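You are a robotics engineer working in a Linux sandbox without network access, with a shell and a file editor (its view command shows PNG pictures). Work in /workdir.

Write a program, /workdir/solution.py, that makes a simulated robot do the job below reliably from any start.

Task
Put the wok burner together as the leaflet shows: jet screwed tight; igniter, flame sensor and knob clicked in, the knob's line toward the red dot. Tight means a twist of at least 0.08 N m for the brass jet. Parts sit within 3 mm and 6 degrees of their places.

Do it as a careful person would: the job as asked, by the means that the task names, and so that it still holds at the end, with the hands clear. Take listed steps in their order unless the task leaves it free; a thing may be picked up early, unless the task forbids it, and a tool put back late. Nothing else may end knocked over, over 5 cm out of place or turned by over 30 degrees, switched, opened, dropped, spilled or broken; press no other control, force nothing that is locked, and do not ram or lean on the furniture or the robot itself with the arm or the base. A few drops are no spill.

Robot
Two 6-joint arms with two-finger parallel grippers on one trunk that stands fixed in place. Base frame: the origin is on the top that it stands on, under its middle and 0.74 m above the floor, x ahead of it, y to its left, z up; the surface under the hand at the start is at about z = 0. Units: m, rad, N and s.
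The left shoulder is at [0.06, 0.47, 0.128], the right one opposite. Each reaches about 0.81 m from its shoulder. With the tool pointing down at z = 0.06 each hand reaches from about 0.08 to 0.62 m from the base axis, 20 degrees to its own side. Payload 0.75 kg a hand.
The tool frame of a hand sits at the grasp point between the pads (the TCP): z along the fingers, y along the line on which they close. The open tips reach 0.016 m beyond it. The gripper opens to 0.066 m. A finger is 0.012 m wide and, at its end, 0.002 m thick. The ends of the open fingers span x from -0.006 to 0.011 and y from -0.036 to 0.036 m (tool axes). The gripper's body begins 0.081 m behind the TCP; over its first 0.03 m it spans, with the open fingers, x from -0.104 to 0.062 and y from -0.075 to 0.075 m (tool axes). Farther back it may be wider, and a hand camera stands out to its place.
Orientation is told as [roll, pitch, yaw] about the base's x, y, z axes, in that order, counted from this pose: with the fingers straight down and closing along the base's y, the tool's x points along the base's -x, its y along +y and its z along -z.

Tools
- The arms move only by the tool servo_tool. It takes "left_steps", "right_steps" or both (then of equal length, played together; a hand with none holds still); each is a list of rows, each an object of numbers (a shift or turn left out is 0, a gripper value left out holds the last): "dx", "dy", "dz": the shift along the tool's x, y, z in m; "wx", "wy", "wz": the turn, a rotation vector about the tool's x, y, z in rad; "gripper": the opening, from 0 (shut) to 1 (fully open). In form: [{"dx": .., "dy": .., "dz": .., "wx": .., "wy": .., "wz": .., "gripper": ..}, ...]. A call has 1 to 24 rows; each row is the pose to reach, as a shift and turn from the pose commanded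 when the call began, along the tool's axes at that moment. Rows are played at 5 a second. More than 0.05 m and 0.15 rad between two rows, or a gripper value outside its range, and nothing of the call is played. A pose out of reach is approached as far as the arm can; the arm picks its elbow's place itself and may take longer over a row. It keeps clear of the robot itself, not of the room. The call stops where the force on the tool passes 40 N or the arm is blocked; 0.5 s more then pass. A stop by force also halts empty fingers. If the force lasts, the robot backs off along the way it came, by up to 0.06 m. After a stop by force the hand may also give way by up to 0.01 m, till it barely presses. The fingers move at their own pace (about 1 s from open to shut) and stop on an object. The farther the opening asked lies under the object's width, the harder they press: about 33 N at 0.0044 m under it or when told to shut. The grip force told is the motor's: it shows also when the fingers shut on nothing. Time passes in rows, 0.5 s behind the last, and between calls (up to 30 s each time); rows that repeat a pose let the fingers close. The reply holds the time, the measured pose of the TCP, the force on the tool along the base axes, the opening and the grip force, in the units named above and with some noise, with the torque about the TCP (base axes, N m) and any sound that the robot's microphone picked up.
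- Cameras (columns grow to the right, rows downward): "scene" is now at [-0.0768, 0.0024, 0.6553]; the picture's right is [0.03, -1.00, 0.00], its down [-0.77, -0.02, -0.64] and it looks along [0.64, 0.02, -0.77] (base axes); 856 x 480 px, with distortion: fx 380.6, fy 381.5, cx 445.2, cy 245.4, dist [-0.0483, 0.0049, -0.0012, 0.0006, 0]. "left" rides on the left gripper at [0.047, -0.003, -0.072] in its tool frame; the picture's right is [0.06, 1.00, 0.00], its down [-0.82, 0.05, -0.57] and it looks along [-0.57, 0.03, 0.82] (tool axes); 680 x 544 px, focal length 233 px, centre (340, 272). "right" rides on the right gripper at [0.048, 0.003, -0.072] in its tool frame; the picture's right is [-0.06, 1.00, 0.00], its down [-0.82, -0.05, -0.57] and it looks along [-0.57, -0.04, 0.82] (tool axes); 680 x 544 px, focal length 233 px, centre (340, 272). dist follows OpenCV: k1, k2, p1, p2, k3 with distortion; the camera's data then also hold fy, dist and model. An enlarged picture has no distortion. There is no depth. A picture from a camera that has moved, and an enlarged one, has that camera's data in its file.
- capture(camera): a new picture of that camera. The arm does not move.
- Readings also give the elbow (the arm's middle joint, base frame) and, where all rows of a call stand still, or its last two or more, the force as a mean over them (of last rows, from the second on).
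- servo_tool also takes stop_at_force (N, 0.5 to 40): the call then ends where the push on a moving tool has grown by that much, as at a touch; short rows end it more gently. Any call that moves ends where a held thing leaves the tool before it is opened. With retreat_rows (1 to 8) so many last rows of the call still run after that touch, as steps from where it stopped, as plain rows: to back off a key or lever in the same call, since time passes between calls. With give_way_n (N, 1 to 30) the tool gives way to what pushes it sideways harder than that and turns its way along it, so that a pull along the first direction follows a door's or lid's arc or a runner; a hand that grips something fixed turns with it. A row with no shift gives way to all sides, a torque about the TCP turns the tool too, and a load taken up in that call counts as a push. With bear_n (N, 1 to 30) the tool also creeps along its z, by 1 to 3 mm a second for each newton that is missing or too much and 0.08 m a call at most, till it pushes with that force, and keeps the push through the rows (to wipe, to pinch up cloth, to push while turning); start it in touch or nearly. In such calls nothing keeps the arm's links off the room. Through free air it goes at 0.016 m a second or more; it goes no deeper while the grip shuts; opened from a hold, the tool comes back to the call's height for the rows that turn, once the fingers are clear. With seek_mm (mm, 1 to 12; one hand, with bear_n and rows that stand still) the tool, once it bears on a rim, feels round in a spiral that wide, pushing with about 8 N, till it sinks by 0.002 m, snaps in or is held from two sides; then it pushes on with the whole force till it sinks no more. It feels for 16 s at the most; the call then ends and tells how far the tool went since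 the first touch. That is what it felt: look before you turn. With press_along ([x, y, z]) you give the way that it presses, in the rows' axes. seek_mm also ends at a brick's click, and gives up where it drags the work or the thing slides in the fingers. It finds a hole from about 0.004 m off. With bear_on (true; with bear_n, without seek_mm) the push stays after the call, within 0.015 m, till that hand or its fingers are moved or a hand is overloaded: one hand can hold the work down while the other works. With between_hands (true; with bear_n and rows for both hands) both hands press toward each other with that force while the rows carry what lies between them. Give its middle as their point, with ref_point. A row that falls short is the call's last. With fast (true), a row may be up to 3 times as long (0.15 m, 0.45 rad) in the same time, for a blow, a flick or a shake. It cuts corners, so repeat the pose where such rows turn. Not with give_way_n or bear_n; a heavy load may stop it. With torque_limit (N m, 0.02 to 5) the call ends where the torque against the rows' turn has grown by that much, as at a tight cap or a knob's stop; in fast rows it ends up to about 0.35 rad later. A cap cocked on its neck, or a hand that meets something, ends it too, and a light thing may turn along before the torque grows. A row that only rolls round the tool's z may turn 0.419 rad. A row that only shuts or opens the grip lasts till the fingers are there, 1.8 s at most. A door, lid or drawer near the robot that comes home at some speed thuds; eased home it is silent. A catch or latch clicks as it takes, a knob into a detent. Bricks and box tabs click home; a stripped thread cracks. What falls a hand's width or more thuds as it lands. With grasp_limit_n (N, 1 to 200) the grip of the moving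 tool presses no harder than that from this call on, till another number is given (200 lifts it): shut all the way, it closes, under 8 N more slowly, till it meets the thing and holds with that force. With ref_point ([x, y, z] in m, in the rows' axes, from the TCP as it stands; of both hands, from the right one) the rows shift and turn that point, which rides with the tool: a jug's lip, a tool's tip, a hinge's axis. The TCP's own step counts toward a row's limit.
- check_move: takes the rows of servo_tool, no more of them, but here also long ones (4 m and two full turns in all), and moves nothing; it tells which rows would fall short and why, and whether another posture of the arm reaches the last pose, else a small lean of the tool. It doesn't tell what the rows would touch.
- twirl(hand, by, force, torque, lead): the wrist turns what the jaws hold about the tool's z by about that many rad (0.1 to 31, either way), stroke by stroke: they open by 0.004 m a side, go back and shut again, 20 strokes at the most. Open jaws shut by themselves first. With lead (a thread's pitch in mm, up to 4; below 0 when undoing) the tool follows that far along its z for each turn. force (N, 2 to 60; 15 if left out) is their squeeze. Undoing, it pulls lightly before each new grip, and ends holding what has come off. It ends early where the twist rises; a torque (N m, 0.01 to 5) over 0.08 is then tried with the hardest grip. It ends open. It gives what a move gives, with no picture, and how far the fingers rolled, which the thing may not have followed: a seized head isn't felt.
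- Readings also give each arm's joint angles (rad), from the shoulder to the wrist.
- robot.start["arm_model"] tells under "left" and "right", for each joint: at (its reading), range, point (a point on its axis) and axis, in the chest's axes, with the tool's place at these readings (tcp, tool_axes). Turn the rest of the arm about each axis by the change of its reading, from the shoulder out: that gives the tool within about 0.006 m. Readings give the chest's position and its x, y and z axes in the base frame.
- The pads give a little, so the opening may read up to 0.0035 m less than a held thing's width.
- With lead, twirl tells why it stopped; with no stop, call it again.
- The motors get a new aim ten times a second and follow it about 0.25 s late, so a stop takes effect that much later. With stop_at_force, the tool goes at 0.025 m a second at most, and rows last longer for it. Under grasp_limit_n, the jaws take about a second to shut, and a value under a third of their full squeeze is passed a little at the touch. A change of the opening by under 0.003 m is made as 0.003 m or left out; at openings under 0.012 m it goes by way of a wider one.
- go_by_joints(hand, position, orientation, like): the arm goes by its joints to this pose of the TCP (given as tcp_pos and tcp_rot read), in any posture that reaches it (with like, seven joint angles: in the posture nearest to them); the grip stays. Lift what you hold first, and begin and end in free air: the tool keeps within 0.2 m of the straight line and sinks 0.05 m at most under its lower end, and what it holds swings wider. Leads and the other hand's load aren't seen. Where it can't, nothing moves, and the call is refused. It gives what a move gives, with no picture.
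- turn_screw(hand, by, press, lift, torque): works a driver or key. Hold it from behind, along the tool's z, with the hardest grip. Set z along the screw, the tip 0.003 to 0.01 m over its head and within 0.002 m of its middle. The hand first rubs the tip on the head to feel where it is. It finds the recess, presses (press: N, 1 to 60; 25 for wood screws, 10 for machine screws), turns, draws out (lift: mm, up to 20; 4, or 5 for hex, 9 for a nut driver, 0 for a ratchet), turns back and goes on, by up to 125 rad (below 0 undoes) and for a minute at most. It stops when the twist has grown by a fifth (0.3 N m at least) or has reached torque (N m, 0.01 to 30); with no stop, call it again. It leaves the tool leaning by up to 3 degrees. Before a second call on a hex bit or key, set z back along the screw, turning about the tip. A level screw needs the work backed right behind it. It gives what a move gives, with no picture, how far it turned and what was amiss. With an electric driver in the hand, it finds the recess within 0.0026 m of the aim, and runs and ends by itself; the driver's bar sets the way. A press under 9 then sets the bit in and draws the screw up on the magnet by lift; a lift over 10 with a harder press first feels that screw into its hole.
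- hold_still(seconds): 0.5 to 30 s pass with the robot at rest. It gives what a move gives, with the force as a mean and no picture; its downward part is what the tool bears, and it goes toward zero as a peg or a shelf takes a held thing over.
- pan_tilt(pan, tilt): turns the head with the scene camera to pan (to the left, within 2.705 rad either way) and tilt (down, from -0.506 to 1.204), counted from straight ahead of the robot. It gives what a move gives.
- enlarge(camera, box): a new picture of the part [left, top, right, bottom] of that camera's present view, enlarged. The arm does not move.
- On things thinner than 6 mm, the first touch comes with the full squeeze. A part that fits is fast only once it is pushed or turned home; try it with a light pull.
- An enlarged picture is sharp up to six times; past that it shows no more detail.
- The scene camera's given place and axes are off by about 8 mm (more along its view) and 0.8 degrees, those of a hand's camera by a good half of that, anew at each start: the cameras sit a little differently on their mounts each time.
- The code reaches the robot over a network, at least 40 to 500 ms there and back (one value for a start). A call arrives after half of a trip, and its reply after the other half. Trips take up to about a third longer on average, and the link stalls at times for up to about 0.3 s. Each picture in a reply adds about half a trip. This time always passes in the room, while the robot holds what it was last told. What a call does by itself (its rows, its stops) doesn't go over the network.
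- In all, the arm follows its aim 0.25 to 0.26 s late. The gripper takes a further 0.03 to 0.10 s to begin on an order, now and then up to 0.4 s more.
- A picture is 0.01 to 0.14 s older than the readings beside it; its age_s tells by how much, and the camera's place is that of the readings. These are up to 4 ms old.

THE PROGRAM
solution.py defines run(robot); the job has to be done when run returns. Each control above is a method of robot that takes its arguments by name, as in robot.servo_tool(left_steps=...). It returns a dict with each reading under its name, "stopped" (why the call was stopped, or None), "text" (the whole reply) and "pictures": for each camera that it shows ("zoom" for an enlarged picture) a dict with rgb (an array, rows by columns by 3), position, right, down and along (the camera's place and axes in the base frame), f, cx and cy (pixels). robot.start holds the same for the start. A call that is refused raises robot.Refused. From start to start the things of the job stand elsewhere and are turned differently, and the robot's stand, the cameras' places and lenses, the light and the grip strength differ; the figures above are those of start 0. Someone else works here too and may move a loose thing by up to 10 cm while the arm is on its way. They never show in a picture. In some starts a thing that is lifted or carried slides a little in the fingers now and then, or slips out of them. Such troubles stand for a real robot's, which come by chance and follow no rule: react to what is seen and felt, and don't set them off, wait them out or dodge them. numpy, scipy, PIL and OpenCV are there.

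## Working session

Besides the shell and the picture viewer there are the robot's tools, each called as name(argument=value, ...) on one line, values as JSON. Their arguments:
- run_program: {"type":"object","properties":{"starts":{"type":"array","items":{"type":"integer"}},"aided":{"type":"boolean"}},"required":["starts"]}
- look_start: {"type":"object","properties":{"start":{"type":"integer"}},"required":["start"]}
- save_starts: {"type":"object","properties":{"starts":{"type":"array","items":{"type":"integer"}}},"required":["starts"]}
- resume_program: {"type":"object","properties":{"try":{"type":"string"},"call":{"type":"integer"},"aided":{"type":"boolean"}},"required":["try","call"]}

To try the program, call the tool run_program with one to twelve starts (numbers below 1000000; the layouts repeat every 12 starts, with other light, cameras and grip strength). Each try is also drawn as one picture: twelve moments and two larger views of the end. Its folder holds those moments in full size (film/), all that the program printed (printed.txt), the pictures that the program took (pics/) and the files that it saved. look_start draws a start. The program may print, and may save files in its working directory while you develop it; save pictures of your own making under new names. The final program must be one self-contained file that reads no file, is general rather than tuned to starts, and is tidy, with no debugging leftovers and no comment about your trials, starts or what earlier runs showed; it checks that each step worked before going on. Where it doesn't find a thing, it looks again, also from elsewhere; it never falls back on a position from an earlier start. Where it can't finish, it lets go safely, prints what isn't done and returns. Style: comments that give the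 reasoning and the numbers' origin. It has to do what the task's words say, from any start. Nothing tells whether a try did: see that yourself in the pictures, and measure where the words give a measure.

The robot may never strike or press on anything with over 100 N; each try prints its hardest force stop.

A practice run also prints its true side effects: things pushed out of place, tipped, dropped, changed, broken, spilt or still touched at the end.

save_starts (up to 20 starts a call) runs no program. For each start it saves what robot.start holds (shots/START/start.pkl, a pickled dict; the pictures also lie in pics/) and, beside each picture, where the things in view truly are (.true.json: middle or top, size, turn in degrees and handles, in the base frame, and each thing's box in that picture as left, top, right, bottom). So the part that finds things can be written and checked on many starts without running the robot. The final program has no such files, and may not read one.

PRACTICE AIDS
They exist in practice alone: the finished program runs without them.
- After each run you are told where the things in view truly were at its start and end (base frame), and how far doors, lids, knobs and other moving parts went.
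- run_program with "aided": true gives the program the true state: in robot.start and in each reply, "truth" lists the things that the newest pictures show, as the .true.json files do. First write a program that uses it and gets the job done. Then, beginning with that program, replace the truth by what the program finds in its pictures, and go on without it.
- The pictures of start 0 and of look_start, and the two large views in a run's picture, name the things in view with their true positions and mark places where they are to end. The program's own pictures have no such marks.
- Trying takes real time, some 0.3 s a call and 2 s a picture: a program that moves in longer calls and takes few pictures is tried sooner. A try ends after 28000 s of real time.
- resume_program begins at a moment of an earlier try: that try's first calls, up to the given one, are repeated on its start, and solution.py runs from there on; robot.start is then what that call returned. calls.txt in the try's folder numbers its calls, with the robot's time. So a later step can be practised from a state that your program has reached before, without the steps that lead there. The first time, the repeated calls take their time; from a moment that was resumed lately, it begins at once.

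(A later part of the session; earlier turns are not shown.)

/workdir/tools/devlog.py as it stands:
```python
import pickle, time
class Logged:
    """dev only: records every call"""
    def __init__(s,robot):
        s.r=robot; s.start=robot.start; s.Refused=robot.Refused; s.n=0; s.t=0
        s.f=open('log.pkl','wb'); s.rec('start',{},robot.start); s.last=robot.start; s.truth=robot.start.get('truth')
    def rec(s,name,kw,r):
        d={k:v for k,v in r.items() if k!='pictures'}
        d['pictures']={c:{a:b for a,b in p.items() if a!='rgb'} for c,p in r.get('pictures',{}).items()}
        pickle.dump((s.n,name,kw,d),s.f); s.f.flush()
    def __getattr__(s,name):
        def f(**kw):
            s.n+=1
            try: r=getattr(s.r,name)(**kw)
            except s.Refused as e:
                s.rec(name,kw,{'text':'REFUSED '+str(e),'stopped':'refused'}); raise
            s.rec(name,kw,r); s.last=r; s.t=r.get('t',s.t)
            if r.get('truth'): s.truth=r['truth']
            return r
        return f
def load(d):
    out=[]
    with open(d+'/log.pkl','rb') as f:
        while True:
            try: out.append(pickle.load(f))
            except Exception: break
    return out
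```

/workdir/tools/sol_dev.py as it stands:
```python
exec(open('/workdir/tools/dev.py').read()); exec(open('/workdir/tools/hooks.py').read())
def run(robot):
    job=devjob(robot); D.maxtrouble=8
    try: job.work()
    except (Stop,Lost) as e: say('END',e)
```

View /tmp/a.png

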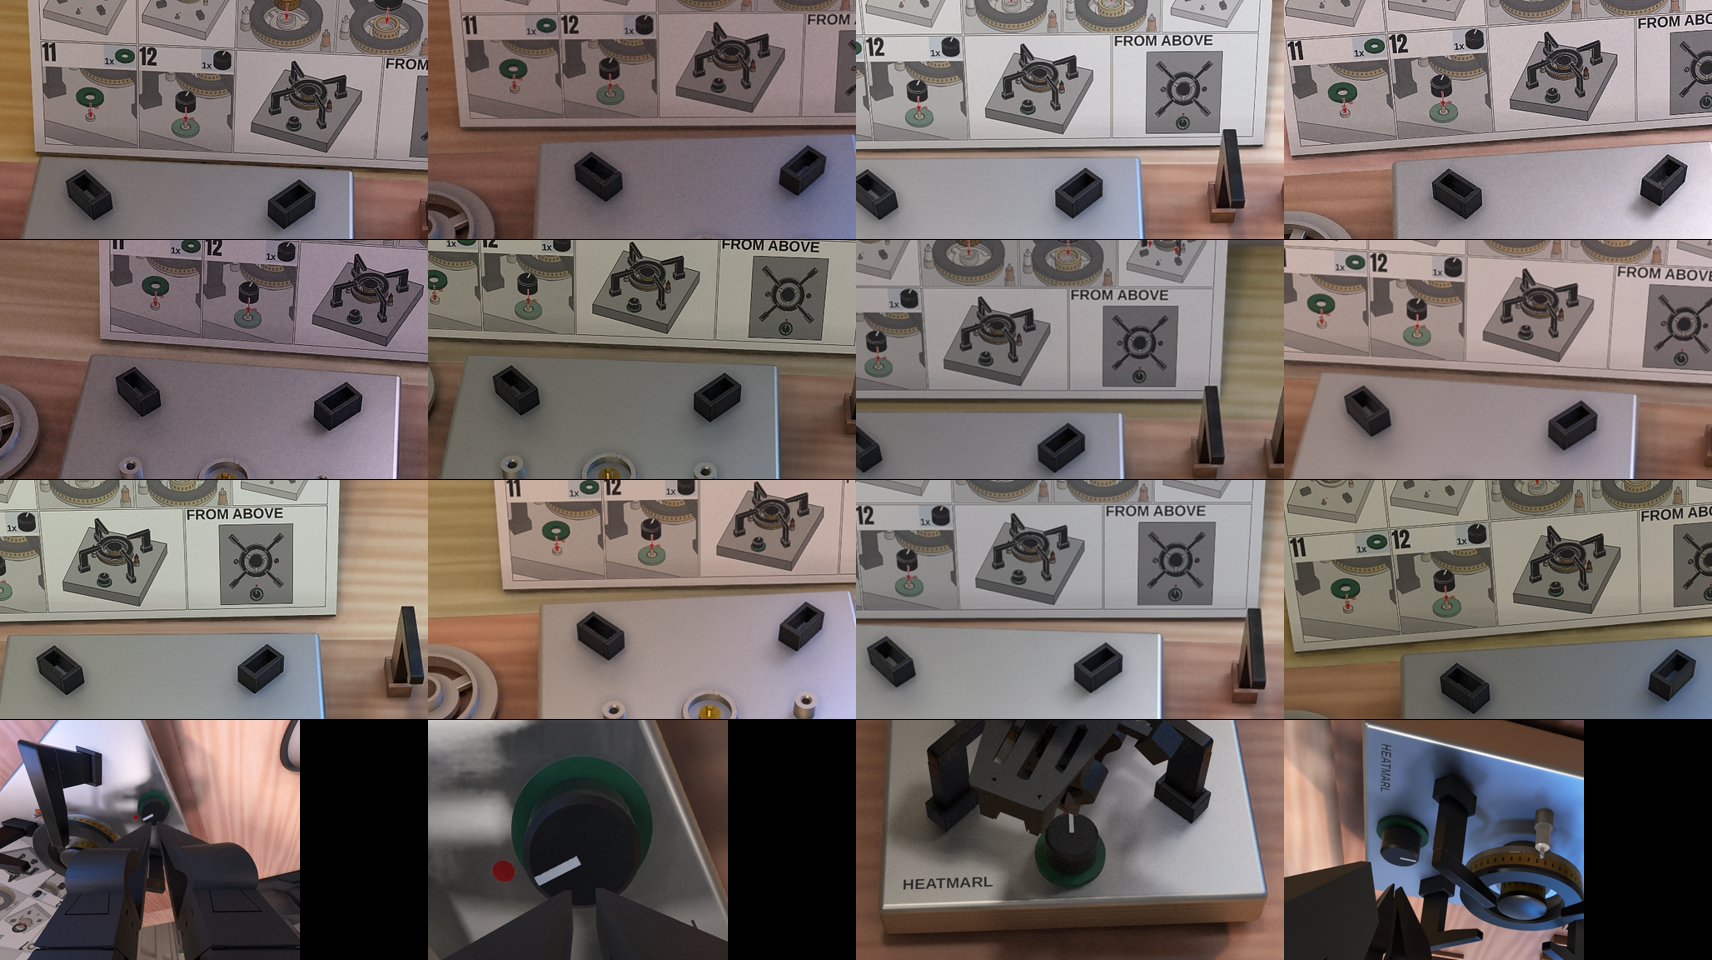

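```bash
cd /workdir && sed -i 's/maxtrouble=8/maxtrouble=25/' tools/sol_dev.py && cp tools/sol_dev.py solution.py && cat tools/hooks.py | head -120
```

```text
# dev only: logs what the job sees and does
import time, traceback
from devlog import Logged
cv2.setNumThreads(1)
class Stop(BaseException): pass
D=type('D',(),{})(); D.out=None; D.job=None; D.rec=None; D.t0=time.time(); D.fits=[]; D.maxtrouble=99; D.troubles=0
def say(*a):
    print('%4d %5.0f'%(D.robot.n,D.robot.t),*a,file=D.out,flush=True)
def truth_of(part):
    ts=[t for t in (D.robot.truth or []) if kind_of(t['name'])==kind_of(part.name)]
    return min(ts,key=lambda t:length(t['centre']-part.centre)) if ts and part.T is not None else None
def vs_truth(part):
    t=truth_of(part)
    if not t or D.base is None: return ''
    e=(part.centre-D.job.eyes.bench.stands.T[:3,3])-(t['centre']-D.base)
    return 'ERR %s tilt %.0f/%d'%((e/MM).round(1),angle_between(part.T[:3,2],Z)/DEG,t['tilt'])
def badly(part):
    t=truth_of(part)
    return t and D.base is not None and length((part.centre-D.job.eyes.bench.stands.T[:3,3])-(t['centre']-D.base))>7*MM or t and abs(angle_between(part.T[:3,2],Z)/DEG-t['tilt'])>12 and not part.reversible
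def snapshot(job):
    b=job.eyes.bench
    return dict(burner=b.burner,board=b.stands.T,parts=[(p.T,p.seat and p.seat.local) for p in b.parts],head=job.eyes.head,base=D.base,
      arms=[dict({k:copy.deepcopy(v) for k,v in a.__dict__.items() if k in('q','gap','tips','aim','ways','mount','eye','parked')},errors=(a.errors.mean.copy(),a.errors.cover.copy()),lag=(a.lag.weights.mean.copy(),a.lag.weights.cover.copy()),part=a.part and b.parts.index(a.part),grip=a.grip and tuple(a.grip)) for a in job.arms])
def restore(job,s):
    e=job.eyes; b=job.bench=e.bench=Bench(s['board'],[a.foot for a in job.arms]); b.move_burner(s['burner']); e.head=s['head']; D.base=s['base']
    for p,(T,seat) in zip(b.parts,s['parts']): p.T,p.seat=T,None if seat is None else Place(b.fittings,seat)
    for a,d in zip(job.arms,s['arms']):
        d=copy.deepcopy(d); d.pop('command',0); a.errors.mean,a.errors.cover=d.pop('errors'); a.lag.weights.mean,a.lag.weights.cover=d.pop('lag')
        k,g=d.pop('part'),d.pop('grip'); a.part=None if k is None else b.parts[k]; a.grip=g and Grip(*g); a.__dict__.update(d)
    job.planner=Planner(b,job.arms,e.head[:3,3])
def hook(cls,name,after,snap=False):
    f=getattr(cls,name)
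    def g(self,*a,**k):
        n0=len(D.fits); t0=time.process_time(); D.n0=n=D.robot.n; before=snap and snapshot(D.job); r=None; err=''
        try: r=f(self,*a,**k); return r
        except Trouble as e: err=' !!'+str(e); raise
        finally:
            try:
                msg=after(self,r,*a)
                if msg is not None: say(name,msg,' '.join('%.2f/%d'%x for x in D.fits[n0:][-6:]),'(%.1fs)'%(time.process_time()-t0),err)
                if snap and D.rec:
                    P=D.job.bench.parts
                    pickle.dump((n,D.robot.n,name,[('arm',x.name) if isinstance(x,Arm) else ('part',P.index(x)) if isinstance(x,Part) else None if isinstance(x,(Leg,list,Place)) else x for x in a],before,snapshot(D.job)),D.rec); D.rec.flush()
            except Exception as e: say(name,'hook failed',repr(e),err)
    setattr(cls,name,g)
_fi=Fit.__init__
def _fit(self,*a,**k): _fi(self,*a,**k); D.fits.append((self.support,self.count))
Fit.__init__=_fit
def rel(T): return (carry(inverse(D.job.eyes.bench.burner),T[:3,3])/MM).round(1)
def legtext(P,leg,part,*a):
    if leg is None: return part.name
    tot,n,st=P.debug; out=''
    for k,(node,h,Tp,g,c) in enumerate(st):
        H=Tp@g.G
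        if k%2==0: out+=' | %s th%.0f'%(h[0].upper(),np.arctan2(-g.G[2,0],-g.G[2,2])/DEG)
        out+=' %s[lean%.0f c%.1f]'%('' if node<2 or k%2==0 else rel(Tp).round(),np.sign(-H[2,0])*np.arccos(np.clip(-H[2,2],-1,1))/DEG,c-HANDLING)
    return '%s n%d tot %.1f room %s%s'%(part.name,n,tot,((np.array(leg.grip.gaps)-leg.grip.width)/MM).round(),out)
_sa=Arm.seen_at
def _seen(self,T,cover):
    p=self.pose; _sa(self,T,cover); say('   seen_at',self.name,tw(twist_between(p,T)).round(1),'left',tw(twist_between(self.pose,T)).round(1))
Arm.seen_at=_seen
def extra(arm):
    t=[l for l in arm.reply['text'].split('\n') if l.strip() and not l.startswith(('t:','left','right','chest','head pan','stops so far'))]
    return 'F%s gap %.1f %s'%(arm.reply[arm.name+'_ft_force'],arm.gap/MM,' '.join(t))
def parttext(e,r,arm,part,*a):
    if part.T is None: return part.name+' none'
    return '%s %s at %s tilt %.1f yaw %.1f %s'%(arm.name,part.name,rel(part.T),angle_between(part.T[:3,2],Z)/DEG,wrap(bearing(part.T[:3,0])-bearing(e.bench.burner[:3,0]))/DEG,vs_truth(part))+(' inhand %s'%tw(twist_between(inverse(D.leg.grip.G),inverse(arm.grip.G))).round(1) if arm.part and D.leg else '')
def _leg(P,leg,*a): D.leg=leg; return legtext(P,leg,*a)
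D.leg=None
hook(Planner,'leg',_leg)
hook(Eyes,'find_burner',lambda e,r,*a:str(r[:3,3]))
hook(Eyes,'find_fingers',lambda e,r,arm,*a:str(tw(twist_between(inverse(arm.tips)@arm.mount,arm.eye))))
hook(Eyes,'track_burner',lambda e,r,*a:str(tw(twist_between(e.bench.stands.T,e.bench.burner)).round(1)))
hook(Eyes,'side_views',lambda e,r,*a:str(len(r)))
def _put(*a):
    if D.robot.n>2000: raise Stop()
    return ''
hook(Job,'put',_put)
hook(Eyes,'find_hand',lambda e,r,*a:str(r))
hook(Eyes,'survey',lambda e,r,*a:'; '.join('%s%s %s'%(p.name,'' if p.sure else '?','NONE' if p.T is None else vs_truth(p)) for p in e.bench.parts if p.seat is None and (p.T is None or badly(p) or not p.sure)))
hook(Eyes,'inspect',parttext,True); hook(Eyes,'measure',parttext,True)
for _n in('move','feel','approach'): hook(Arm,_n,lambda a,r,T,*x:'%s miss %s %s'%(a.name,tw(twist_between(T,a.pose)).round(1),extra(a)))
hook(Arm,'jaws',lambda a,r,*x:extra(a)); hook(Arm,'push',lambda a,r,f:'%.0f %s %s'%(length(f),rel(a.pose),extra(a)) if f.any() else None)
hook(Job,'travel',lambda j,r,a,T,*x:'%s miss %s'%(a.name,tw(twist_between(T,a.pose)).round(1)))
hook(Arm,'roll',lambda a,r,*x:'%s q6 %.2f tq %s gf %s %s %s'%(r,a.q[5],a.reply[a.name+'_torque'],a.reply[a.name+'_gripper_force'],rel(pose(a.roll_axis())),extra(a)))
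hook(Job,'take',lambda j,r,p,*x:p.name,True)
hook(Job,'install',lambda j,r,p,*x:'======== %s %s wall %.0f'%(p.name,'DONE' if p.seat is not None else 'FAILED',time.time()-D.t0),True)
_rec=Job.recover
def _recover(self,*a):
    if sys.exc_info()[0]: D.troubles+=1; say('RECOVER',traceback.format_exc(limit=0).strip())
    if D.troubles>D.maxtrouble: raise Stop()
    _rec(self,*a)
Job.recover=_recover
def records(d):
    out=[]
    with open(d+'/rec.pkl','rb') as f:
        while True:
            try: out.append(pickle.load(f))
            except Exception: return out
def devjob(robot,resume=None):
    D.robot=robot=Logged(robot); D.out=open('out.txt','w'); D.rec=open('rec.pkl','wb'); D.t0=time.time()
    if resume:
        d='/workdir/runs/'+resume[0]; robot.start=dict(load(d)[0][3],pictures={c:pic(d+'/pics/000_%s.png'%c) for c in('scene','left','right')})
    B=[t for t in robot.start.get('truth',[]) if 'base' in t['name']]
    D.base=np.array(B[0]['centre'])+.0125*heading((B[0]['yaw']+90)*DEG)+[0,0,.013] if B else None
    D.job=job=Job(robot)
    if resume: restore(job,[r for r in records(d) if r[0]==resume[1]][-1][4])
    return job
```

run_program(starts=[170,171,172,173,174,175,176,177,178,179,180,181], aided=true)

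```text
start 170: the program ran to its end; ended at 1418 s after 1218 calls; force stops 0; side effects: none; picture: runs/030_start170/film.png
truly, at the start (base frame, m): grey mixing tube middle [0.267, 0.302, 0.019], turned 159.0 degrees; grey burner head middle [0.425, 0.302, 0.018], turned -89.0 degrees; large brass flame ring middle [0.489, 0.467, 0.013], turned -153.0 degrees; black cover ring middle [0.266, 0.454, 0.012], turned -52.0 degrees; small brass crown middle [0.329, -0.115, 0.015], turned -89.0 degrees; black centre disc middle [0.348, -0.189, 0.013], turned -51.0 degrees; black pan support arm middle [0.459, -0.102, 0.045], turned 1.0 degrees; black pan support arm middle [0.46, -0.162, 0.045], turned 1.0 degrees; black pan support arm middle [0.462, -0.222, 0.045], turned 1.0 degrees; black pan support arm middle [0.463, -0.282, 0.045], turned 1.0 degrees; green bezel middle [0.338, -0.29, 0.017], turned -89.0 degrees; brass jet middle [0.155, -0.137, 0.003], turned 17.0 degrees; white igniter middle [0.17, -0.135, 0.0], turned 0.0 degrees; copper flame sensor middle [0.175, -0.347, 0.0], turned 48.0 degrees; black control knob middle [0.206, -0.276, 0.017], turned 116.0 degrees; steel burner base middle [0.36, 0.086, 0.038], turned -89.0 degrees
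truly, at the end (base frame, m): grey mixing tube middle [0.373, 0.086, 0.064], turned 121.0 degrees; grey burner head middle [0.373, 0.086, 0.082], turned -88.0 degrees; large brass flame ring middle [0.373, 0.086, 0.09], turned -156.0 degrees; black cover ring middle [0.373, 0.086, 0.096], turned -99.0 degrees; small brass crown middle [0.373, 0.087, 0.092], turned -169.0 degrees; black centre disc middle [0.373, 0.087, 0.102], turned -67.0 degrees; black pan support arm middle [0.315, 0.026, 0.09], turned -134.0 degrees; black pan support arm middle [0.433, 0.028, 0.09], turned -44.0 degrees; black pan support arm middle [0.43, 0.146, 0.09], turned 46.0 degrees; black pan support arm middle [0.312, 0.143, 0.09], turned 136.0 degrees; green bezel middle [0.258, 0.084, 0.054], turned -34.0 degrees; white igniter middle [0.371, 0.155, 0.074], turned -110.0 degrees; copper flame sensor middle [0.374, 0.017, 0.074], turned -80.0 degrees; black control knob middle [0.257, 0.084, 0.068], turned -89.0 degrees; steel burner base middle [0.36, 0.086, 0.038], turned -89.0 degrees

start 171: the program ran to its end; ended at 876 s after 875 calls; force stops 0; side effects: none; picture: runs/030_start171/film.png
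truly, at the start (base frame, m): grey mixing tube middle [0.125, 0.181, 0.008], turned -59.0 degrees; grey burner head middle [0.389, 0.187, 0.019], turned -161.0 degrees; large brass flame ring middle [0.373, 0.344, 0.014], turned -2.0 degrees; black cover ring middle [0.171, 0.301, 0.013], turned 17.0 degrees; small brass crown middle [0.52, -0.441, 0.016], turned 125.0 degrees; black centre disc middle [0.374, -0.334, 0.014], turned -151.0 degrees; black pan support arm middle [0.457, -0.207, 0.046], turned 5.0 degrees; black pan support arm middle [0.462, -0.267, 0.046], turned 5.0 degrees; black pan support arm middle [0.467, -0.327, 0.046], turned 5.0 degrees; black pan support arm middle [0.472, -0.387, 0.046], turned 5.0 degrees; green bezel middle [0.348, -0.403, 0.018], turned -85.0 degrees; brass jet middle [0.161, -0.27, 0.004], turned -174.0 degrees; white igniter middle [0.2, -0.22, 0.013], turned -46.0 degrees; copper flame sensor middle [0.304, -0.418, 0.015], turned -177.0 degrees; black control knob middle [0.273, -0.328, 0.018], turned -160.0 degrees; steel burner base middle [0.345, -0.026, 0.039], turned -85.0 degrees
truly, at the end (base frame, m): grey mixing tube middle [0.357, -0.025, 0.065], turned 121.0 degrees; grey burner head middle [0.357, -0.026, 0.083], turned 33.0 degrees; large brass flame ring middle [0.358, -0.026, 0.091], turned -152.0 degrees; black cover ring middle [0.357, -0.026, 0.097], turned -160.0 degrees; small brass crown middle [0.357, -0.025, 0.093], turned -171.0 degrees; black centre disc middle [0.357, -0.025, 0.103], turned -123.0 degrees; black pan support arm middle [0.304, -0.089, 0.091], turned -131.0 degrees; black pan support arm middle [0.421, -0.079, 0.091], turned -40.0 degrees; black pan support arm middle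 [0.41, 0.038, 0.091], turned 50.0 degrees; black pan support arm middle [0.293, 0.028, 0.091], turned 140.0 degrees; green bezel middle [0.243, -0.035, 0.055], turned -56.0 degrees; brass jet middle [0.357, -0.025, 0.065], turned -78.0 degrees; white igniter middle [0.351, 0.043, 0.075], turned -76.0 degrees; copper flame sensor middle [0.363, -0.094, 0.075], turned -99.0 degrees; black control knob middle [0.243, -0.035, 0.069], turned -83.0 degrees

start 172: the program ran to its end; ended at 1094 s after 981 calls; force stops 0; side effects: none; picture: runs/030_start172/film.png
truly, at the start (base frame, m): grey mixing tube middle [0.252, 0.313, 0.015], turned 97.0 degrees; grey burner head middle [0.473, 0.225, 0.014], turned -97.0 degrees; large brass flame ring middle [0.59, 0.39, 0.007], turned 46.0 degrees; black cover ring middle [0.355, 0.432, 0.008], turned -103.0 degrees; small brass crown middle [0.3, -0.42, 0.006], turned 40.0 degrees; black centre disc middle [0.309, -0.259, 0.009], turned -97.0 degrees; black pan support arm middle [0.449, -0.18, 0.041], turned -7.0 degrees; black pan support arm middle [0.442, -0.24, 0.041], turned -7.0 degrees; black pan support arm middle [0.435, -0.299, 0.041], turned -7.0 degrees; black pan support arm middle [0.428, -0.359, 0.041], turned -7.0 degrees; green bezel middle [0.303, -0.349, 0.013], turned -97.0 degrees; brass jet middle [0.264, -0.214, 0.011], turned -154.0 degrees; white igniter middle [0.208, -0.139, 0.008], turned -3.0 degrees; copper flame sensor middle [0.186, -0.249, 0.008], turned 55.0 degrees; black control knob middle [0.139, -0.349, 0.001], turned 35.0 degrees; steel burner base middle [0.377, 0.02, 0.034], turned -97.0 degrees
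truly, at the end (base frame, m): grey mixing tube middle [0.39, 0.019, 0.06], turned -85.0 degrees; grey burner head middle [0.39, 0.019, 0.078], turned -97.0 degrees; large brass flame ring middle [0.39, 0.019, 0.086], turned -34.0 degrees; black cover ring middle [0.39, 0.019, 0.092], turned -76.0 degrees; small brass crown middle [0.39, 0.019, 0.088], turned 166.0 degrees; black centre disc middle [0.39, 0.019, 0.097], turned -159.0 degrees; black pan support arm middle [0.324, -0.033, 0.086], turned -142.0 degrees; black pan support arm middle [0.441, -0.047, 0.086], turned -52.0 degrees; black pan support arm middle [0.454, 0.069, 0.086], turned 38.0 degrees; black pan support arm middle [0.338, 0.084, 0.086], turned 129.0 degrees; green bezel middle [0.275, 0.033, 0.05], turned -56.0 degrees; white igniter middle [0.398, 0.087, 0.07], turned -94.0 degrees; copper flame sensor middle [0.381, -0.05, 0.07], turned -86.0 degrees; black control knob middle [0.275, 0.032, 0.064], turned -97.0 degrees
the flame ring has slipped out of the left hand; trying again

start 173: the program ran to its end; ended at 1190 s after 1206 calls; force stops 0; side effects: none; picture: runs/030_start173/film.png
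truly, at the start (base frame, m): grey mixing tube middle [0.237, 0.244, 0.017], turned 160.0 degrees; grey burner head middle [0.507, 0.25, 0.016], turned -84.0 degrees; large brass flame ring middle [0.456, 0.452, 0.011], turned -3.0 degrees; black cover ring middle [0.244, 0.378, 0.01], turned -12.0 degrees; small brass crown middle [0.336, -0.152, 0.013], turned -92.0 degrees; black centre disc middle [0.346, -0.259, 0.011], turned 132.0 degrees; black pan support arm middle [0.466, -0.148, 0.043], turned -2.0 degrees; black pan support arm middle [0.463, -0.208, 0.043], turned -2.0 degrees; black pan support arm middle [0.461, -0.268, 0.043], turned -2.0 degrees; black pan support arm middle [0.458, -0.328, 0.043], turned -2.0 degrees; green bezel middle [0.333, -0.327, 0.015], turned -92.0 degrees; brass jet middle [0.188, -0.072, 0.001], turned 153.0 degrees; white igniter middle [0.166, -0.148, -0.002], turned 30.0 degrees; copper flame sensor middle [0.184, -0.387, -0.002], turned -14.0 degrees; black control knob middle [0.144, -0.329, 0.003], turned 5.0 degrees; steel burner base middle [0.378, 0.046, 0.036], turned -92.0 degrees
truly, at the end (base frame, m): grey mixing tube middle [0.391, 0.046, 0.062], turned -138.0 degrees; grey burner head middle [0.392, 0.045, 0.08], turned -92.0 degrees; large brass flame ring middle [0.393, 0.045, 0.088], turned 27.0 degrees; black cover ring middle [0.393, 0.045, 0.094], turned 15.0 degrees; small brass crown middle [0.392, 0.045, 0.09], turned -145.0 degrees; black centre disc middle [0.392, 0.046, 0.1], turned 86.0 degrees; black pan support arm middle [0.33, -0.011, 0.088], turned -138.0 degrees; black pan support arm middle [0.447, -0.016, 0.088], turned -47.0 degrees; black pan support arm middle [0.452,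 0.102, 0.088], turned 43.0 degrees; black pan support arm middle [0.334, 0.106, 0.088], turned 132.0 degrees; green bezel middle [0.276, 0.051, 0.052], turned -50.0 degrees; white igniter middle [0.394, 0.114, 0.072], turned -95.0 degrees; copper flame sensor middle [0.388, -0.024, 0.072], turned -101.0 degrees; black control knob middle [0.276, 0.05, 0.066], turned -91.0 degrees
the pan support has slipped out of the left hand; trying again
the left fingers do not get around the pan support; trying again

start 174: the program ran to its end; ended at 563 s after 459 calls; force stops 0; side effects: none; picture: runs/030_start174/film.png
truly, at the start (base frame, m): grey mixing tube middle [0.143, 0.23, 0.006], turned 108.0 degrees; grey burner head middle [0.343, 0.323, 0.016], turned -1.0 degrees; large brass flame ring middle [0.508, 0.477, 0.011], turned -125.0 degrees; black cover ring middle [0.306, 0.531, 0.01], turned -164.0 degrees; small brass crown middle [0.328, -0.102, 0.014], turned -89.0 degrees; black centre disc middle [0.379, -0.17, 0.011], turned 30.0 degrees; black pan support arm middle [0.457, -0.09, 0.044], turned 1.0 degrees; black pan support arm middle [0.458, -0.15, 0.044], turned 1.0 degrees; black pan support arm middle [0.459, -0.21, 0.044], turned 1.0 degrees; black pan support arm middle [0.46, -0.27, 0.044], turned 1.0 degrees; green bezel middle [0.335, -0.277, 0.015], turned -89.0 degrees; brass jet middle [0.178, 0.012, 0.001], turned -158.0 degrees; white igniter middle [0.276, -0.177, 0.011], turned -70.0 degrees; copper flame sensor middle [0.18, -0.233, -0.001], turned 129.0 degrees; black control knob middle [0.156, -0.321, 0.004], turned -116.0 degrees; steel burner base middle [0.359, 0.098, 0.037], turned -89.0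 degrees
truly, at the end (base frame, m): grey mixing tube middle [0.143, 0.23, 0.006], turned 108.0 degrees; grey burner head middle [0.343, 0.323, 0.016], turned -1.0 degrees; large brass flame ring middle [0.508, 0.477, 0.011], turned -125.0 degrees; black cover ring middle [0.306, 0.531, 0.01], turned -164.0 degrees; small brass crown middle [0.328, -0.102, 0.014], turned -89.0 degrees; black centre disc middle [0.379, -0.17, 0.011], turned 30.0 degrees; black pan support arm middle [0.457, -0.09, 0.044], turned 1.0 degrees; black pan support arm middle [0.458, -0.15, 0.044], turned 1.0 degrees; black pan support arm middle [0.459, -0.21, 0.044], turned 1.0 degrees; black pan support arm middle [0.46, -0.27, 0.044], turned 1.0 degrees; green bezel middle [0.335, -0.277, 0.015], turned -89.0 degrees; brass jet middle [0.371, 0.099, 0.062], turned 64.0 degrees; white igniter middle [0.37, 0.168, 0.072], turned -98.0 degrees; copper flame sensor middle [0.18, -0.233, -0.001], turned 129.0 degrees; black control knob middle [0.156, -0.321, 0.004], turned -116.0 degrees
the flame sensor is not where it was seen; looking on
no hand can bring the flame sensor to its place; trying again
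the flame sensor is not where it was seen; looking on
the flame sensor is not where it was seen; looking on
the flame sensor is not where it was seen; looking on
the flame sensor is not where it was seen; looking on

start 175: the program ran to its end; ended at 1215 s after 1069 calls; force stops 0; side effects: none; picture: runs/030_start175/film.png
truly, at the start (base frame, m): grey mixing tube middle [0.174, 0.269, 0.012], turned -121.0 degrees; grey burner head middle [0.447, 0.259, 0.023], turned -96.0 degrees; large brass flame ring middle [0.475, 0.446, 0.018], turned 164.0 degrees; black cover ring middle [0.298, 0.418, 0.017], turned 139.0 degrees; small brass crown middle [0.352, -0.369, 0.02], turned 149.0 degrees; black centre disc middle [0.295, -0.168, 0.018], turned -172.0 degrees; black pan support arm middle [0.432, -0.147, 0.05], turned -6.0 degrees; black pan support arm middle [0.426, -0.206, 0.05], turned -6.0 degrees; black pan support arm middle [0.42, -0.266, 0.05], turned -6.0 degrees; black pan support arm middle [0.414, -0.326, 0.05], turned -6.0 degrees; green bezel middle [0.289, -0.319, 0.022], turned -96.0 degrees; brass jet middle [0.148, -0.121, 0.008], turned 115.0 degrees; white igniter middle [0.272, -0.229, 0.017], turned 5.0 degrees; copper flame sensor middle [0.174, -0.278, 0.017], turned 139.0 degrees; black control knob middle [0.134, -0.221, 0.01], turned 69.0 degrees; steel burner base middle [0.355, 0.052, 0.043], turned -96.0 degrees
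truly, at the end (base frame, m): grey mixing tube middle [0.368, 0.051, 0.069], turned -176.0 degrees; grey burner head middle [0.367, 0.05, 0.087], turned -95.0 degrees; large brass flame ring middle [0.367, 0.051, 0.095], turned 124.0 degrees; black cover ring middle [0.367, 0.05, 0.101], turned 127.0 degrees; small brass crown middle [0.367, 0.05, 0.097], turned 78.0 degrees; black centre disc middle [0.367, 0.05, 0.107], turned 119.0 degrees; black pan support arm middle [0.304, -0.002, 0.095], turned -141.0 degrees; black pan support arm middle [0.42, -0.013, 0.095], turned -51.0 degrees; black pan support arm middle [0.432, 0.104, 0.095], turned 38.0 degrees; black pan support arm middle [0.315, 0.115, 0.095], turned 129.0 degrees; green bezel middle [0.254, 0.062, 0.059], turned 118.0 degrees; white igniter middle [0.375, 0.119, 0.079], turned -76.0 degrees; copper flame sensor middle [0.361, -0.018, 0.079], turned -63.0 degrees; black control knob middle [0.253, 0.062, 0.073], turned -95.0 degrees

start 176: the program ran to its end; ended at 1015 s after 972 calls; force stops 0; side effects: none; picture: runs/030_start176/film.png
truly, at the start (base frame, m): grey mixing tube middle [0.143, 0.229, 0.013], turned 78.0 degrees; grey burner head middle [0.465, 0.279, 0.023], turned -6.0 degrees; large brass flame ring middle [0.528, 0.453, 0.016], turned 53.0 degrees; black cover ring middle [0.312, 0.399, 0.018], turned -65.0 degrees; small brass crown middle [0.333, -0.14, 0.021], turned -89.0 degrees; black centre disc middle [0.525, -0.379, 0.012], turned -67.0 degrees; black pan support arm middle [0.463, -0.128, 0.051], turned 1.0 degrees; black pan support arm middle [0.464, -0.188, 0.051], turned 1.0 degrees; black pan support arm middle [0.465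, -0.248, 0.051], turned 1.0 degrees; black pan support arm middle [0.466, -0.308, 0.051], turned 1.0 degrees; green bezel middle [0.341, -0.315, 0.022], turned -89.0 degrees; brass jet middle [0.225, -0.184, 0.02], turned 39.0 degrees; white igniter middle [0.217, -0.121, 0.017], turned -41.0 degrees; copper flame sensor middle [0.157, -0.228, 0.006], turned 111.0 degrees; black control knob middle [0.178, -0.358, 0.011], turned -38.0 degrees; steel burner base middle [0.364, 0.06, 0.044], turned -89.0 degrees
truly, at the end (base frame, m): grey mixing tube middle [0.376, 0.061, 0.07], turned 135.0 degrees; grey burner head middle [0.377, 0.061, 0.087], turned -89.0 degrees; large brass flame ring middle [0.376, 0.062, 0.095], turned 91.0 degrees; black cover ring middle [0.376, 0.062, 0.102], turned -112.0 degrees; small brass crown middle [0.376, 0.061, 0.098], turned -157.0 degrees; black centre disc middle [0.376, 0.061, 0.107], turned 141.0 degrees; black pan support arm middle [0.318, 0.001, 0.096], turned -134.0 degrees; black pan support arm middle [0.436, 0.003, 0.096], turned -44.0 degrees; black pan support arm middle [0.434, 0.121, 0.096], turned 46.0 degrees; black pan support arm middle [0.316, 0.118, 0.096], turned 136.0 degrees; green bezel middle [0.261, 0.059, 0.059], turned 99.0 degrees; white igniter middle [0.375, 0.13, 0.079], turned -83.0 degrees; copper flame sensor middle [0.377, -0.008, 0.079], turned -88.0 degrees; black control knob middle [0.261, 0.059, 0.073], turned -88.0 degrees

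start 177: the program ran to its end; ended at 965 s after 965 calls; force stops 0; side effects: none; picture: runs/030_start177/film.png
truly, at the start (base frame, m): grey mixing tube middle [0.245, 0.158, 0.018], turned -122.0 degrees; grey burner head middle [0.441, 0.2, 0.017], turned -86.0 degrees; large brass flame ring middle [0.512, 0.383, 0.011], turned -59.0 degrees; black cover ring middle [0.225, 0.392, 0.011], turned 140.0 degrees; small brass crown middle [0.597, -0.366, 0.009], turned -174.0 degrees; black centre disc middle [0.413, -0.281, 0.012], turned 68.0 degrees; black pan support arm middle [0.495, -0.203, 0.044], turned 4.0 degrees; black pan support arm middle [0.499, -0.262, 0.044], turned 4.0 degrees; black pan support arm middle [0.504, -0.322, 0.044], turned 4.0 degrees; black pan support arm middle [0.508, -0.382, 0.044], turned 4.0 degrees; green bezel middle [0.384, -0.396, 0.016], turned -86.0 degrees; brass jet middle [0.238, -0.226, 0.014], turned 97.0 degrees; white igniter middle [0.185, -0.2, -0.001], turned 27.0 degrees; copper flame sensor middle [0.2, -0.401, -0.001], turned -142.0 degrees; black control knob middle [0.278, -0.457, 0.016], turned -72.0 degrees; steel burner base middle [0.386, -0.02, 0.037], turned -86.0 degrees
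truly, at the end (base frame, m): grey mixing tube middle [0.399, -0.019, 0.063], turned -53.0 degrees; grey burner head middle [0.4, -0.019, 0.081], turned 35.0 degrees; large brass flame ring middle [0.399, -0.019, 0.089], turned 123.0 degrees; black cover ring middle [0.399, -0.02, 0.095], turned -149.0 degrees; small brass crown middle [0.4, -0.02, 0.091], turned -100.0 degrees; black centre disc middle [0.4, -0.02, 0.1], turned 101.0 degrees; black pan support arm middle [0.345, -0.082, 0.089], turned -131.0 degrees; black pan support arm middle [0.462, -0.073, 0.089], turned -41.0 degrees; black pan support arm middle [0.453, 0.044, 0.089], turned 49.0 degrees; black pan support arm middle [0.336, 0.036, 0.089], turned 139.0 degrees; green bezel middle [0.284, -0.027, 0.053], turned -73.0 degrees; brass jet middle [0.399, -0.019, 0.063], turned 72.0 degrees; white igniter middle [0.394, 0.05, 0.073], turned -80.0 degrees; copper flame sensor middle [0.404, -0.088, 0.073], turned -36.0 degrees; black control knob middle [0.284, -0.027, 0.067], turned -85.0 degrees

start 178: the program ran to its end; ended at 1219 s after 1400 calls; force stops 0; side effects: none; picture: runs/030_start178/film.png
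truly, at the start (base frame, m): grey mixing tube middle [0.22, 0.256, 0.025], turned -13.0 degrees; grey burner head middle [0.449, 0.295, 0.023], turned -92.0 degrees; large brass flame ring middle [0.497, 0.463, 0.018], turned 180.0 degrees; black cover ring middle [0.336, 0.485, 0.018], turned 33.0 degrees; small brass crown middle [0.328, -0.116, 0.021], turned -92.0 degrees; black centre disc middle [0.366, -0.202, 0.018], turned 148.0 degrees; black pan support arm middle [0.458, -0.111, 0.051], turned -2.0 degrees; black pan support arm middle [0.456, -0.171, 0.051], turned -2.0 degrees; black pan support arm middle [0.454, -0.231, 0.051], turned -2.0 degrees; black pan support arm middle [0.451, -0.291, 0.051], turned -2.0 degrees; green bezel middle [0.326, -0.291, 0.022], turned -92.0 degrees; brass jet middle [0.16, -0.088, 0.008], turned -130.0 degrees; white igniter middle [0.179, -0.18, 0.006], turned -68.0 degrees; copper flame sensor middle [0.209, -0.363, 0.006], turned -47.0 degrees; black control knob middle [0.163, -0.311, 0.011], turned 105.0 degrees; steel burner base middle [0.37, 0.083, 0.044], turned -92.0 degrees
truly, at the end (base frame, m): grey mixing tube middle [0.383, 0.082, 0.07], turned 52.0 degrees; grey burner head middle [0.384, 0.082, 0.087], turned -92.0 degrees; large brass flame ring middle [0.384, 0.082, 0.095], turned 126.0 degrees; black cover ring middle [0.385, 0.083, 0.102], turned -20.0 degrees; small brass crown middle [0.384, 0.083, 0.098], turned -161.0 degrees; black centre disc middle [0.384, 0.083, 0.107], turned -158.0 degrees; black pan support arm middle [0.322, 0.025, 0.096], turned -138.0 degrees; black pan support arm middle [0.439, 0.021, 0.096], turned -47.0 degrees; black pan support arm middle [0.444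, 0.138, 0.096], turned 43.0 degrees; black pan support arm middle [0.327, 0.143, 0.096], turned 133.0 degrees; green bezel middle [0.268, 0.087, 0.059], turned 107.0 degrees; white igniter middle [0.386, 0.151, 0.079], turned -94.0 degrees; copper flame sensor middle [0.38, 0.013, 0.079], turned 65.0 degrees; black control knob middle [0.268, 0.086, 0.073], turned -93.0 degrees
the centre disc has slipped out of the right hand; trying again
the pan support has slipped out of the left hand; trying again

start 179: the program ran to its end; ended at 1338 s after 1764 calls; force stops 0; side effects: none; picture: runs/030_start179/film.png
truly, at the start (base frame, m): grey mixing tube middle [0.268, 0.142, 0.021], turned -45.0 degrees; grey burner head middle [0.389, 0.184, 0.02], turned -165.0 degrees; large brass flame ring middle [0.417, 0.337, 0.015], turned 180.0 degrees; black cover ring middle [0.265, 0.359, 0.014], turned 96.0 degrees; small brass crown middle [0.326, -0.237, 0.017], turned -86.0 degrees; black centre disc middle [0.561, -0.435, 0.006], turned 59.0 degrees; black pan support arm middle [0.455, -0.218, 0.047], turned 4.0 degrees; black pan support arm middle [0.459, -0.278, 0.047], turned 4.0 degrees; black pan support arm middle [0.463, -0.338, 0.047], turned 4.0 degrees; black pan support arm middle [0.467, -0.398, 0.047], turned 4.0 degrees; green bezel middle [0.343, -0.411, 0.019], turned -86.0 degrees; brass jet middle [0.205, -0.309, 0.017], turned 73.0 degrees; white igniter middle [0.212, -0.233, 0.014], turned -43.0 degrees; copper flame sensor middle [0.154, -0.372, 0.002], turned -178.0 degrees; black control knob middle [0.232, -0.47, 0.019], turned -76.0 degrees; steel burner base middle [0.346, -0.035, 0.04], turned -86.0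 degrees
truly, at the end (base frame, m): grey mixing tube middle [0.359, -0.034, 0.066], turned 106.0 degrees; grey burner head middle [0.359, -0.034, 0.084], turned 33.0 degrees; large brass flame ring middle [0.36, -0.034, 0.092], turned 27.0 degrees; black cover ring middle [0.36, -0.035, 0.098], turned 171.0 degrees; small brass crown middle [0.359, -0.034, 0.094], turned -57.0 degrees; black centre disc middle [0.359, -0.034, 0.104], turned 76.0 degrees; black pan support arm middle [0.304, -0.097, 0.092], turned -131.0 degrees; black pan support arm middle [0.421, -0.089, 0.092], turned -41.0 degrees; black pan support arm middle [0.413, 0.028, 0.092], turned 49.0 degrees; black pan support arm middle [0.296, 0.02, 0.092], turned 139.0 degrees; green bezel middle [0.244, -0.042, 0.056], turned -69.0 degrees; brass jet middle [0.359, -0.035, 0.066], turned 124.0 degrees; white igniter middle [0.354, 0.034, 0.076], turned -85.0 degrees; copper flame sensor middle [0.363, -0.103, 0.076], turned -45.0 degrees; black control knob middle [0.244, -0.042, 0.07], turned -85.0 degrees
no hand can bring the flame sensor to its place; trying again
no hand can bring the flame sensor to its place; trying again
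no hand can bring the flame sensor to its place; trying again
no hand can bring the flame sensor to its place; trying again
no hand can bring the flame sensor to its place; trying again
no hand can bring the flame sensor to its place; trying again
no hand can bring the flame sensor to its place; trying again
no hand can bring the flame sensor to its place; trying again
no hand can bring the flame sensor to its place; trying again

start 180: the program ran to its end; ended at 1128 s after 1139 calls; force stops 0; side effects: none; picture: runs/030_start180/film.png
truly, at the start (base frame, m): grey mixing tube middle [0.274, 0.262, 0.018], turned -40.0 degrees; grey burner head middle [0.428, 0.256, 0.017], turned -93.0 degrees; large brass flame ring middle [0.423, 0.433, 0.011], turned 141.0 degrees; black cover ring middle [0.249, 0.425, 0.011], turned 109.0 degrees; small brass crown middle [0.303, -0.154, 0.014], turned -93.0 degrees; black centre disc middle [0.299, -0.239, 0.012], turned -93.0 degrees; black pan support arm middle [0.433, -0.15, 0.044], turned -3.0 degrees; black pan support arm middle [0.431, -0.21, 0.044], turned -3.0 degrees; black pan support arm middle [0.428, -0.27, 0.044], turned -3.0 degrees; black pan support arm middle [0.425, -0.33, 0.044], turned -3.0 degrees; green bezel middle [0.3, -0.329, 0.015], turned -93.0 degrees; brass jet middle [0.201, -0.178, 0.013], turned -89.0 degrees; white igniter middle [0.247, -0.155, 0.011], turned -96.0 degrees; copper flame sensor middle [0.18, -0.39, 0.003], turned -96.0 degrees; black control knob middle [0.135, -0.27, 0.004], turned 133.0 degrees; steel burner base middle [0.347, 0.044, 0.037], turned -93.0 degrees
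truly, at the end (base frame, m): grey mixing tube middle [0.36, 0.043, 0.063], turned -59.0 degrees; grey burner head middle [0.36, 0.044, 0.081], turned -93.0 degrees; large brass flame ring middle [0.36, 0.044, 0.088], turned 163.0 degrees; black cover ring middle [0.36, 0.044, 0.095], turned 92.0 degrees; small brass crown middle [0.36, 0.045, 0.091], turned 67.0 degrees; black centre disc middle [0.36, 0.045, 0.1], turned -154.0 degrees; black pan support arm middle [0.433, -0.185, 0.024], turned -3.0 degrees; black pan support arm middle [0.416, -0.018, 0.089], turned -48.0 degrees; black pan support arm middle [0.421, 0.1, 0.089], turned 42.0 degrees; black pan support arm middle [0.304, 0.105, 0.089], turned 133.0 degrees; green bezel middle [0.3, -0.329, 0.015], turned -93.0 degrees; white igniter middle [0.363, 0.113, 0.072], turned 48.0 degrees; copper flame sensor middle [0.357, -0.025, 0.072], turned -104.0 degrees; black control knob middle [0.135, -0.27, 0.004], turned 133.0 degrees; leaflet middle [0.628, -0.036, 0.125], turned -93.0 degrees; steel burner base middle [0.347, 0.044, 0.037], turned -93.0 degrees
the pan support has slipped out of the right hand; trying again
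no hand can bring the pan support to its place; trying again
no hand can bring the pan support to its place; trying again
no hand can bring the pan support to its place; trying again
no hand can bring the pan support to its place; trying again
no hand can bring the pan support to its place; trying again
no hand can bring the pan support to its place; trying again
no hand can bring the pan support to its place; trying again
no hand can bring the pan support to its place; trying again
no hand can bring the pan support to its place; trying again
no hand can bring the pan support to its place; trying again
no hand can bring the pan support to its place; trying again

start 181: the program ran to its end; ended at 1180 s after 1159 calls; force stops 0; side effects: none; picture: runs/030_start181/film.png
truly, at the start (base frame, m): grey mixing tube middle [0.161, 0.212, 0.019], turned 65.0 degrees; grey burner head middle [0.421, 0.197, 0.022], turned -88.0 degrees; large brass flame ring middle [0.371, 0.375, 0.017], turned 107.0 degrees; black cover ring middle [0.222, 0.336, 0.017], turned 82.0 degrees; small brass crown middle [0.334, -0.199, 0.02], turned 172.0 degrees; black centre disc middle [0.371, -0.3, 0.017], turned 41.0 degrees; black pan support arm middle [0.462, -0.207, 0.05], turned 2.0 degrees; black pan support arm middle [0.464, -0.267, 0.05], turned 2.0 degrees; black pan support arm middle [0.466, -0.327, 0.05], turned 2.0 degrees; black pan support arm middle [0.469, -0.387, 0.05], turned 2.0 degrees; green bezel middle [0.344, -0.397, 0.021], turned -88.0 degrees; brass jet middle [0.164, -0.091, 0.007], turned -74.0 degrees; white igniter middle [0.327, -0.443, 0.017], turned 12.0 degrees; copper flame sensor middle [0.18, -0.323, 0.005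], turned 136.0 degrees; black control knob middle [0.268, -0.467, 0.017], turned 96.0 degrees; steel burner base middle [0.359, -0.021, 0.043], turned -88.0 degrees
truly, at the end (base frame, m): grey mixing tube middle [0.371, -0.021, 0.069], turned -145.0 degrees; grey burner head middle [0.372, -0.021, 0.086], turned -87.0 degrees; large brass flame ring middle [0.371, -0.021, 0.094], turned 144.0 degrees; black cover ring middle [0.371, -0.021, 0.101], turned -133.0 degrees; small brass crown middle [0.371, -0.021, 0.097], turned 103.0 degrees; black centre disc middle [0.371, -0.02, 0.106], turned -119.0 degrees; black pan support arm middle [0.315, -0.082, 0.095], turned -133.0 degrees; black pan support arm middle [0.432, -0.077, 0.095], turned -43.0 degrees; black pan support arm middle [0.428, 0.04, 0.095], turned 47.0 degrees; black pan support arm middle [0.31, 0.035, 0.095], turned 137.0 degrees; green bezel middle [0.256, -0.025, 0.058], turned -72.0 degrees; brass jet middle [0.371, -0.021, 0.068], turned 17.0 degrees; white igniter middle [0.369, 0.048, 0.078], turned -49.0 degrees; copper flame sensor middle [0.374, -0.09, 0.078], turned 59.0 degrees; black control knob middle [0.256, -0.025, 0.072], turned -90.0 degrees
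the jet is not to be seen at the right hand; trying again
```

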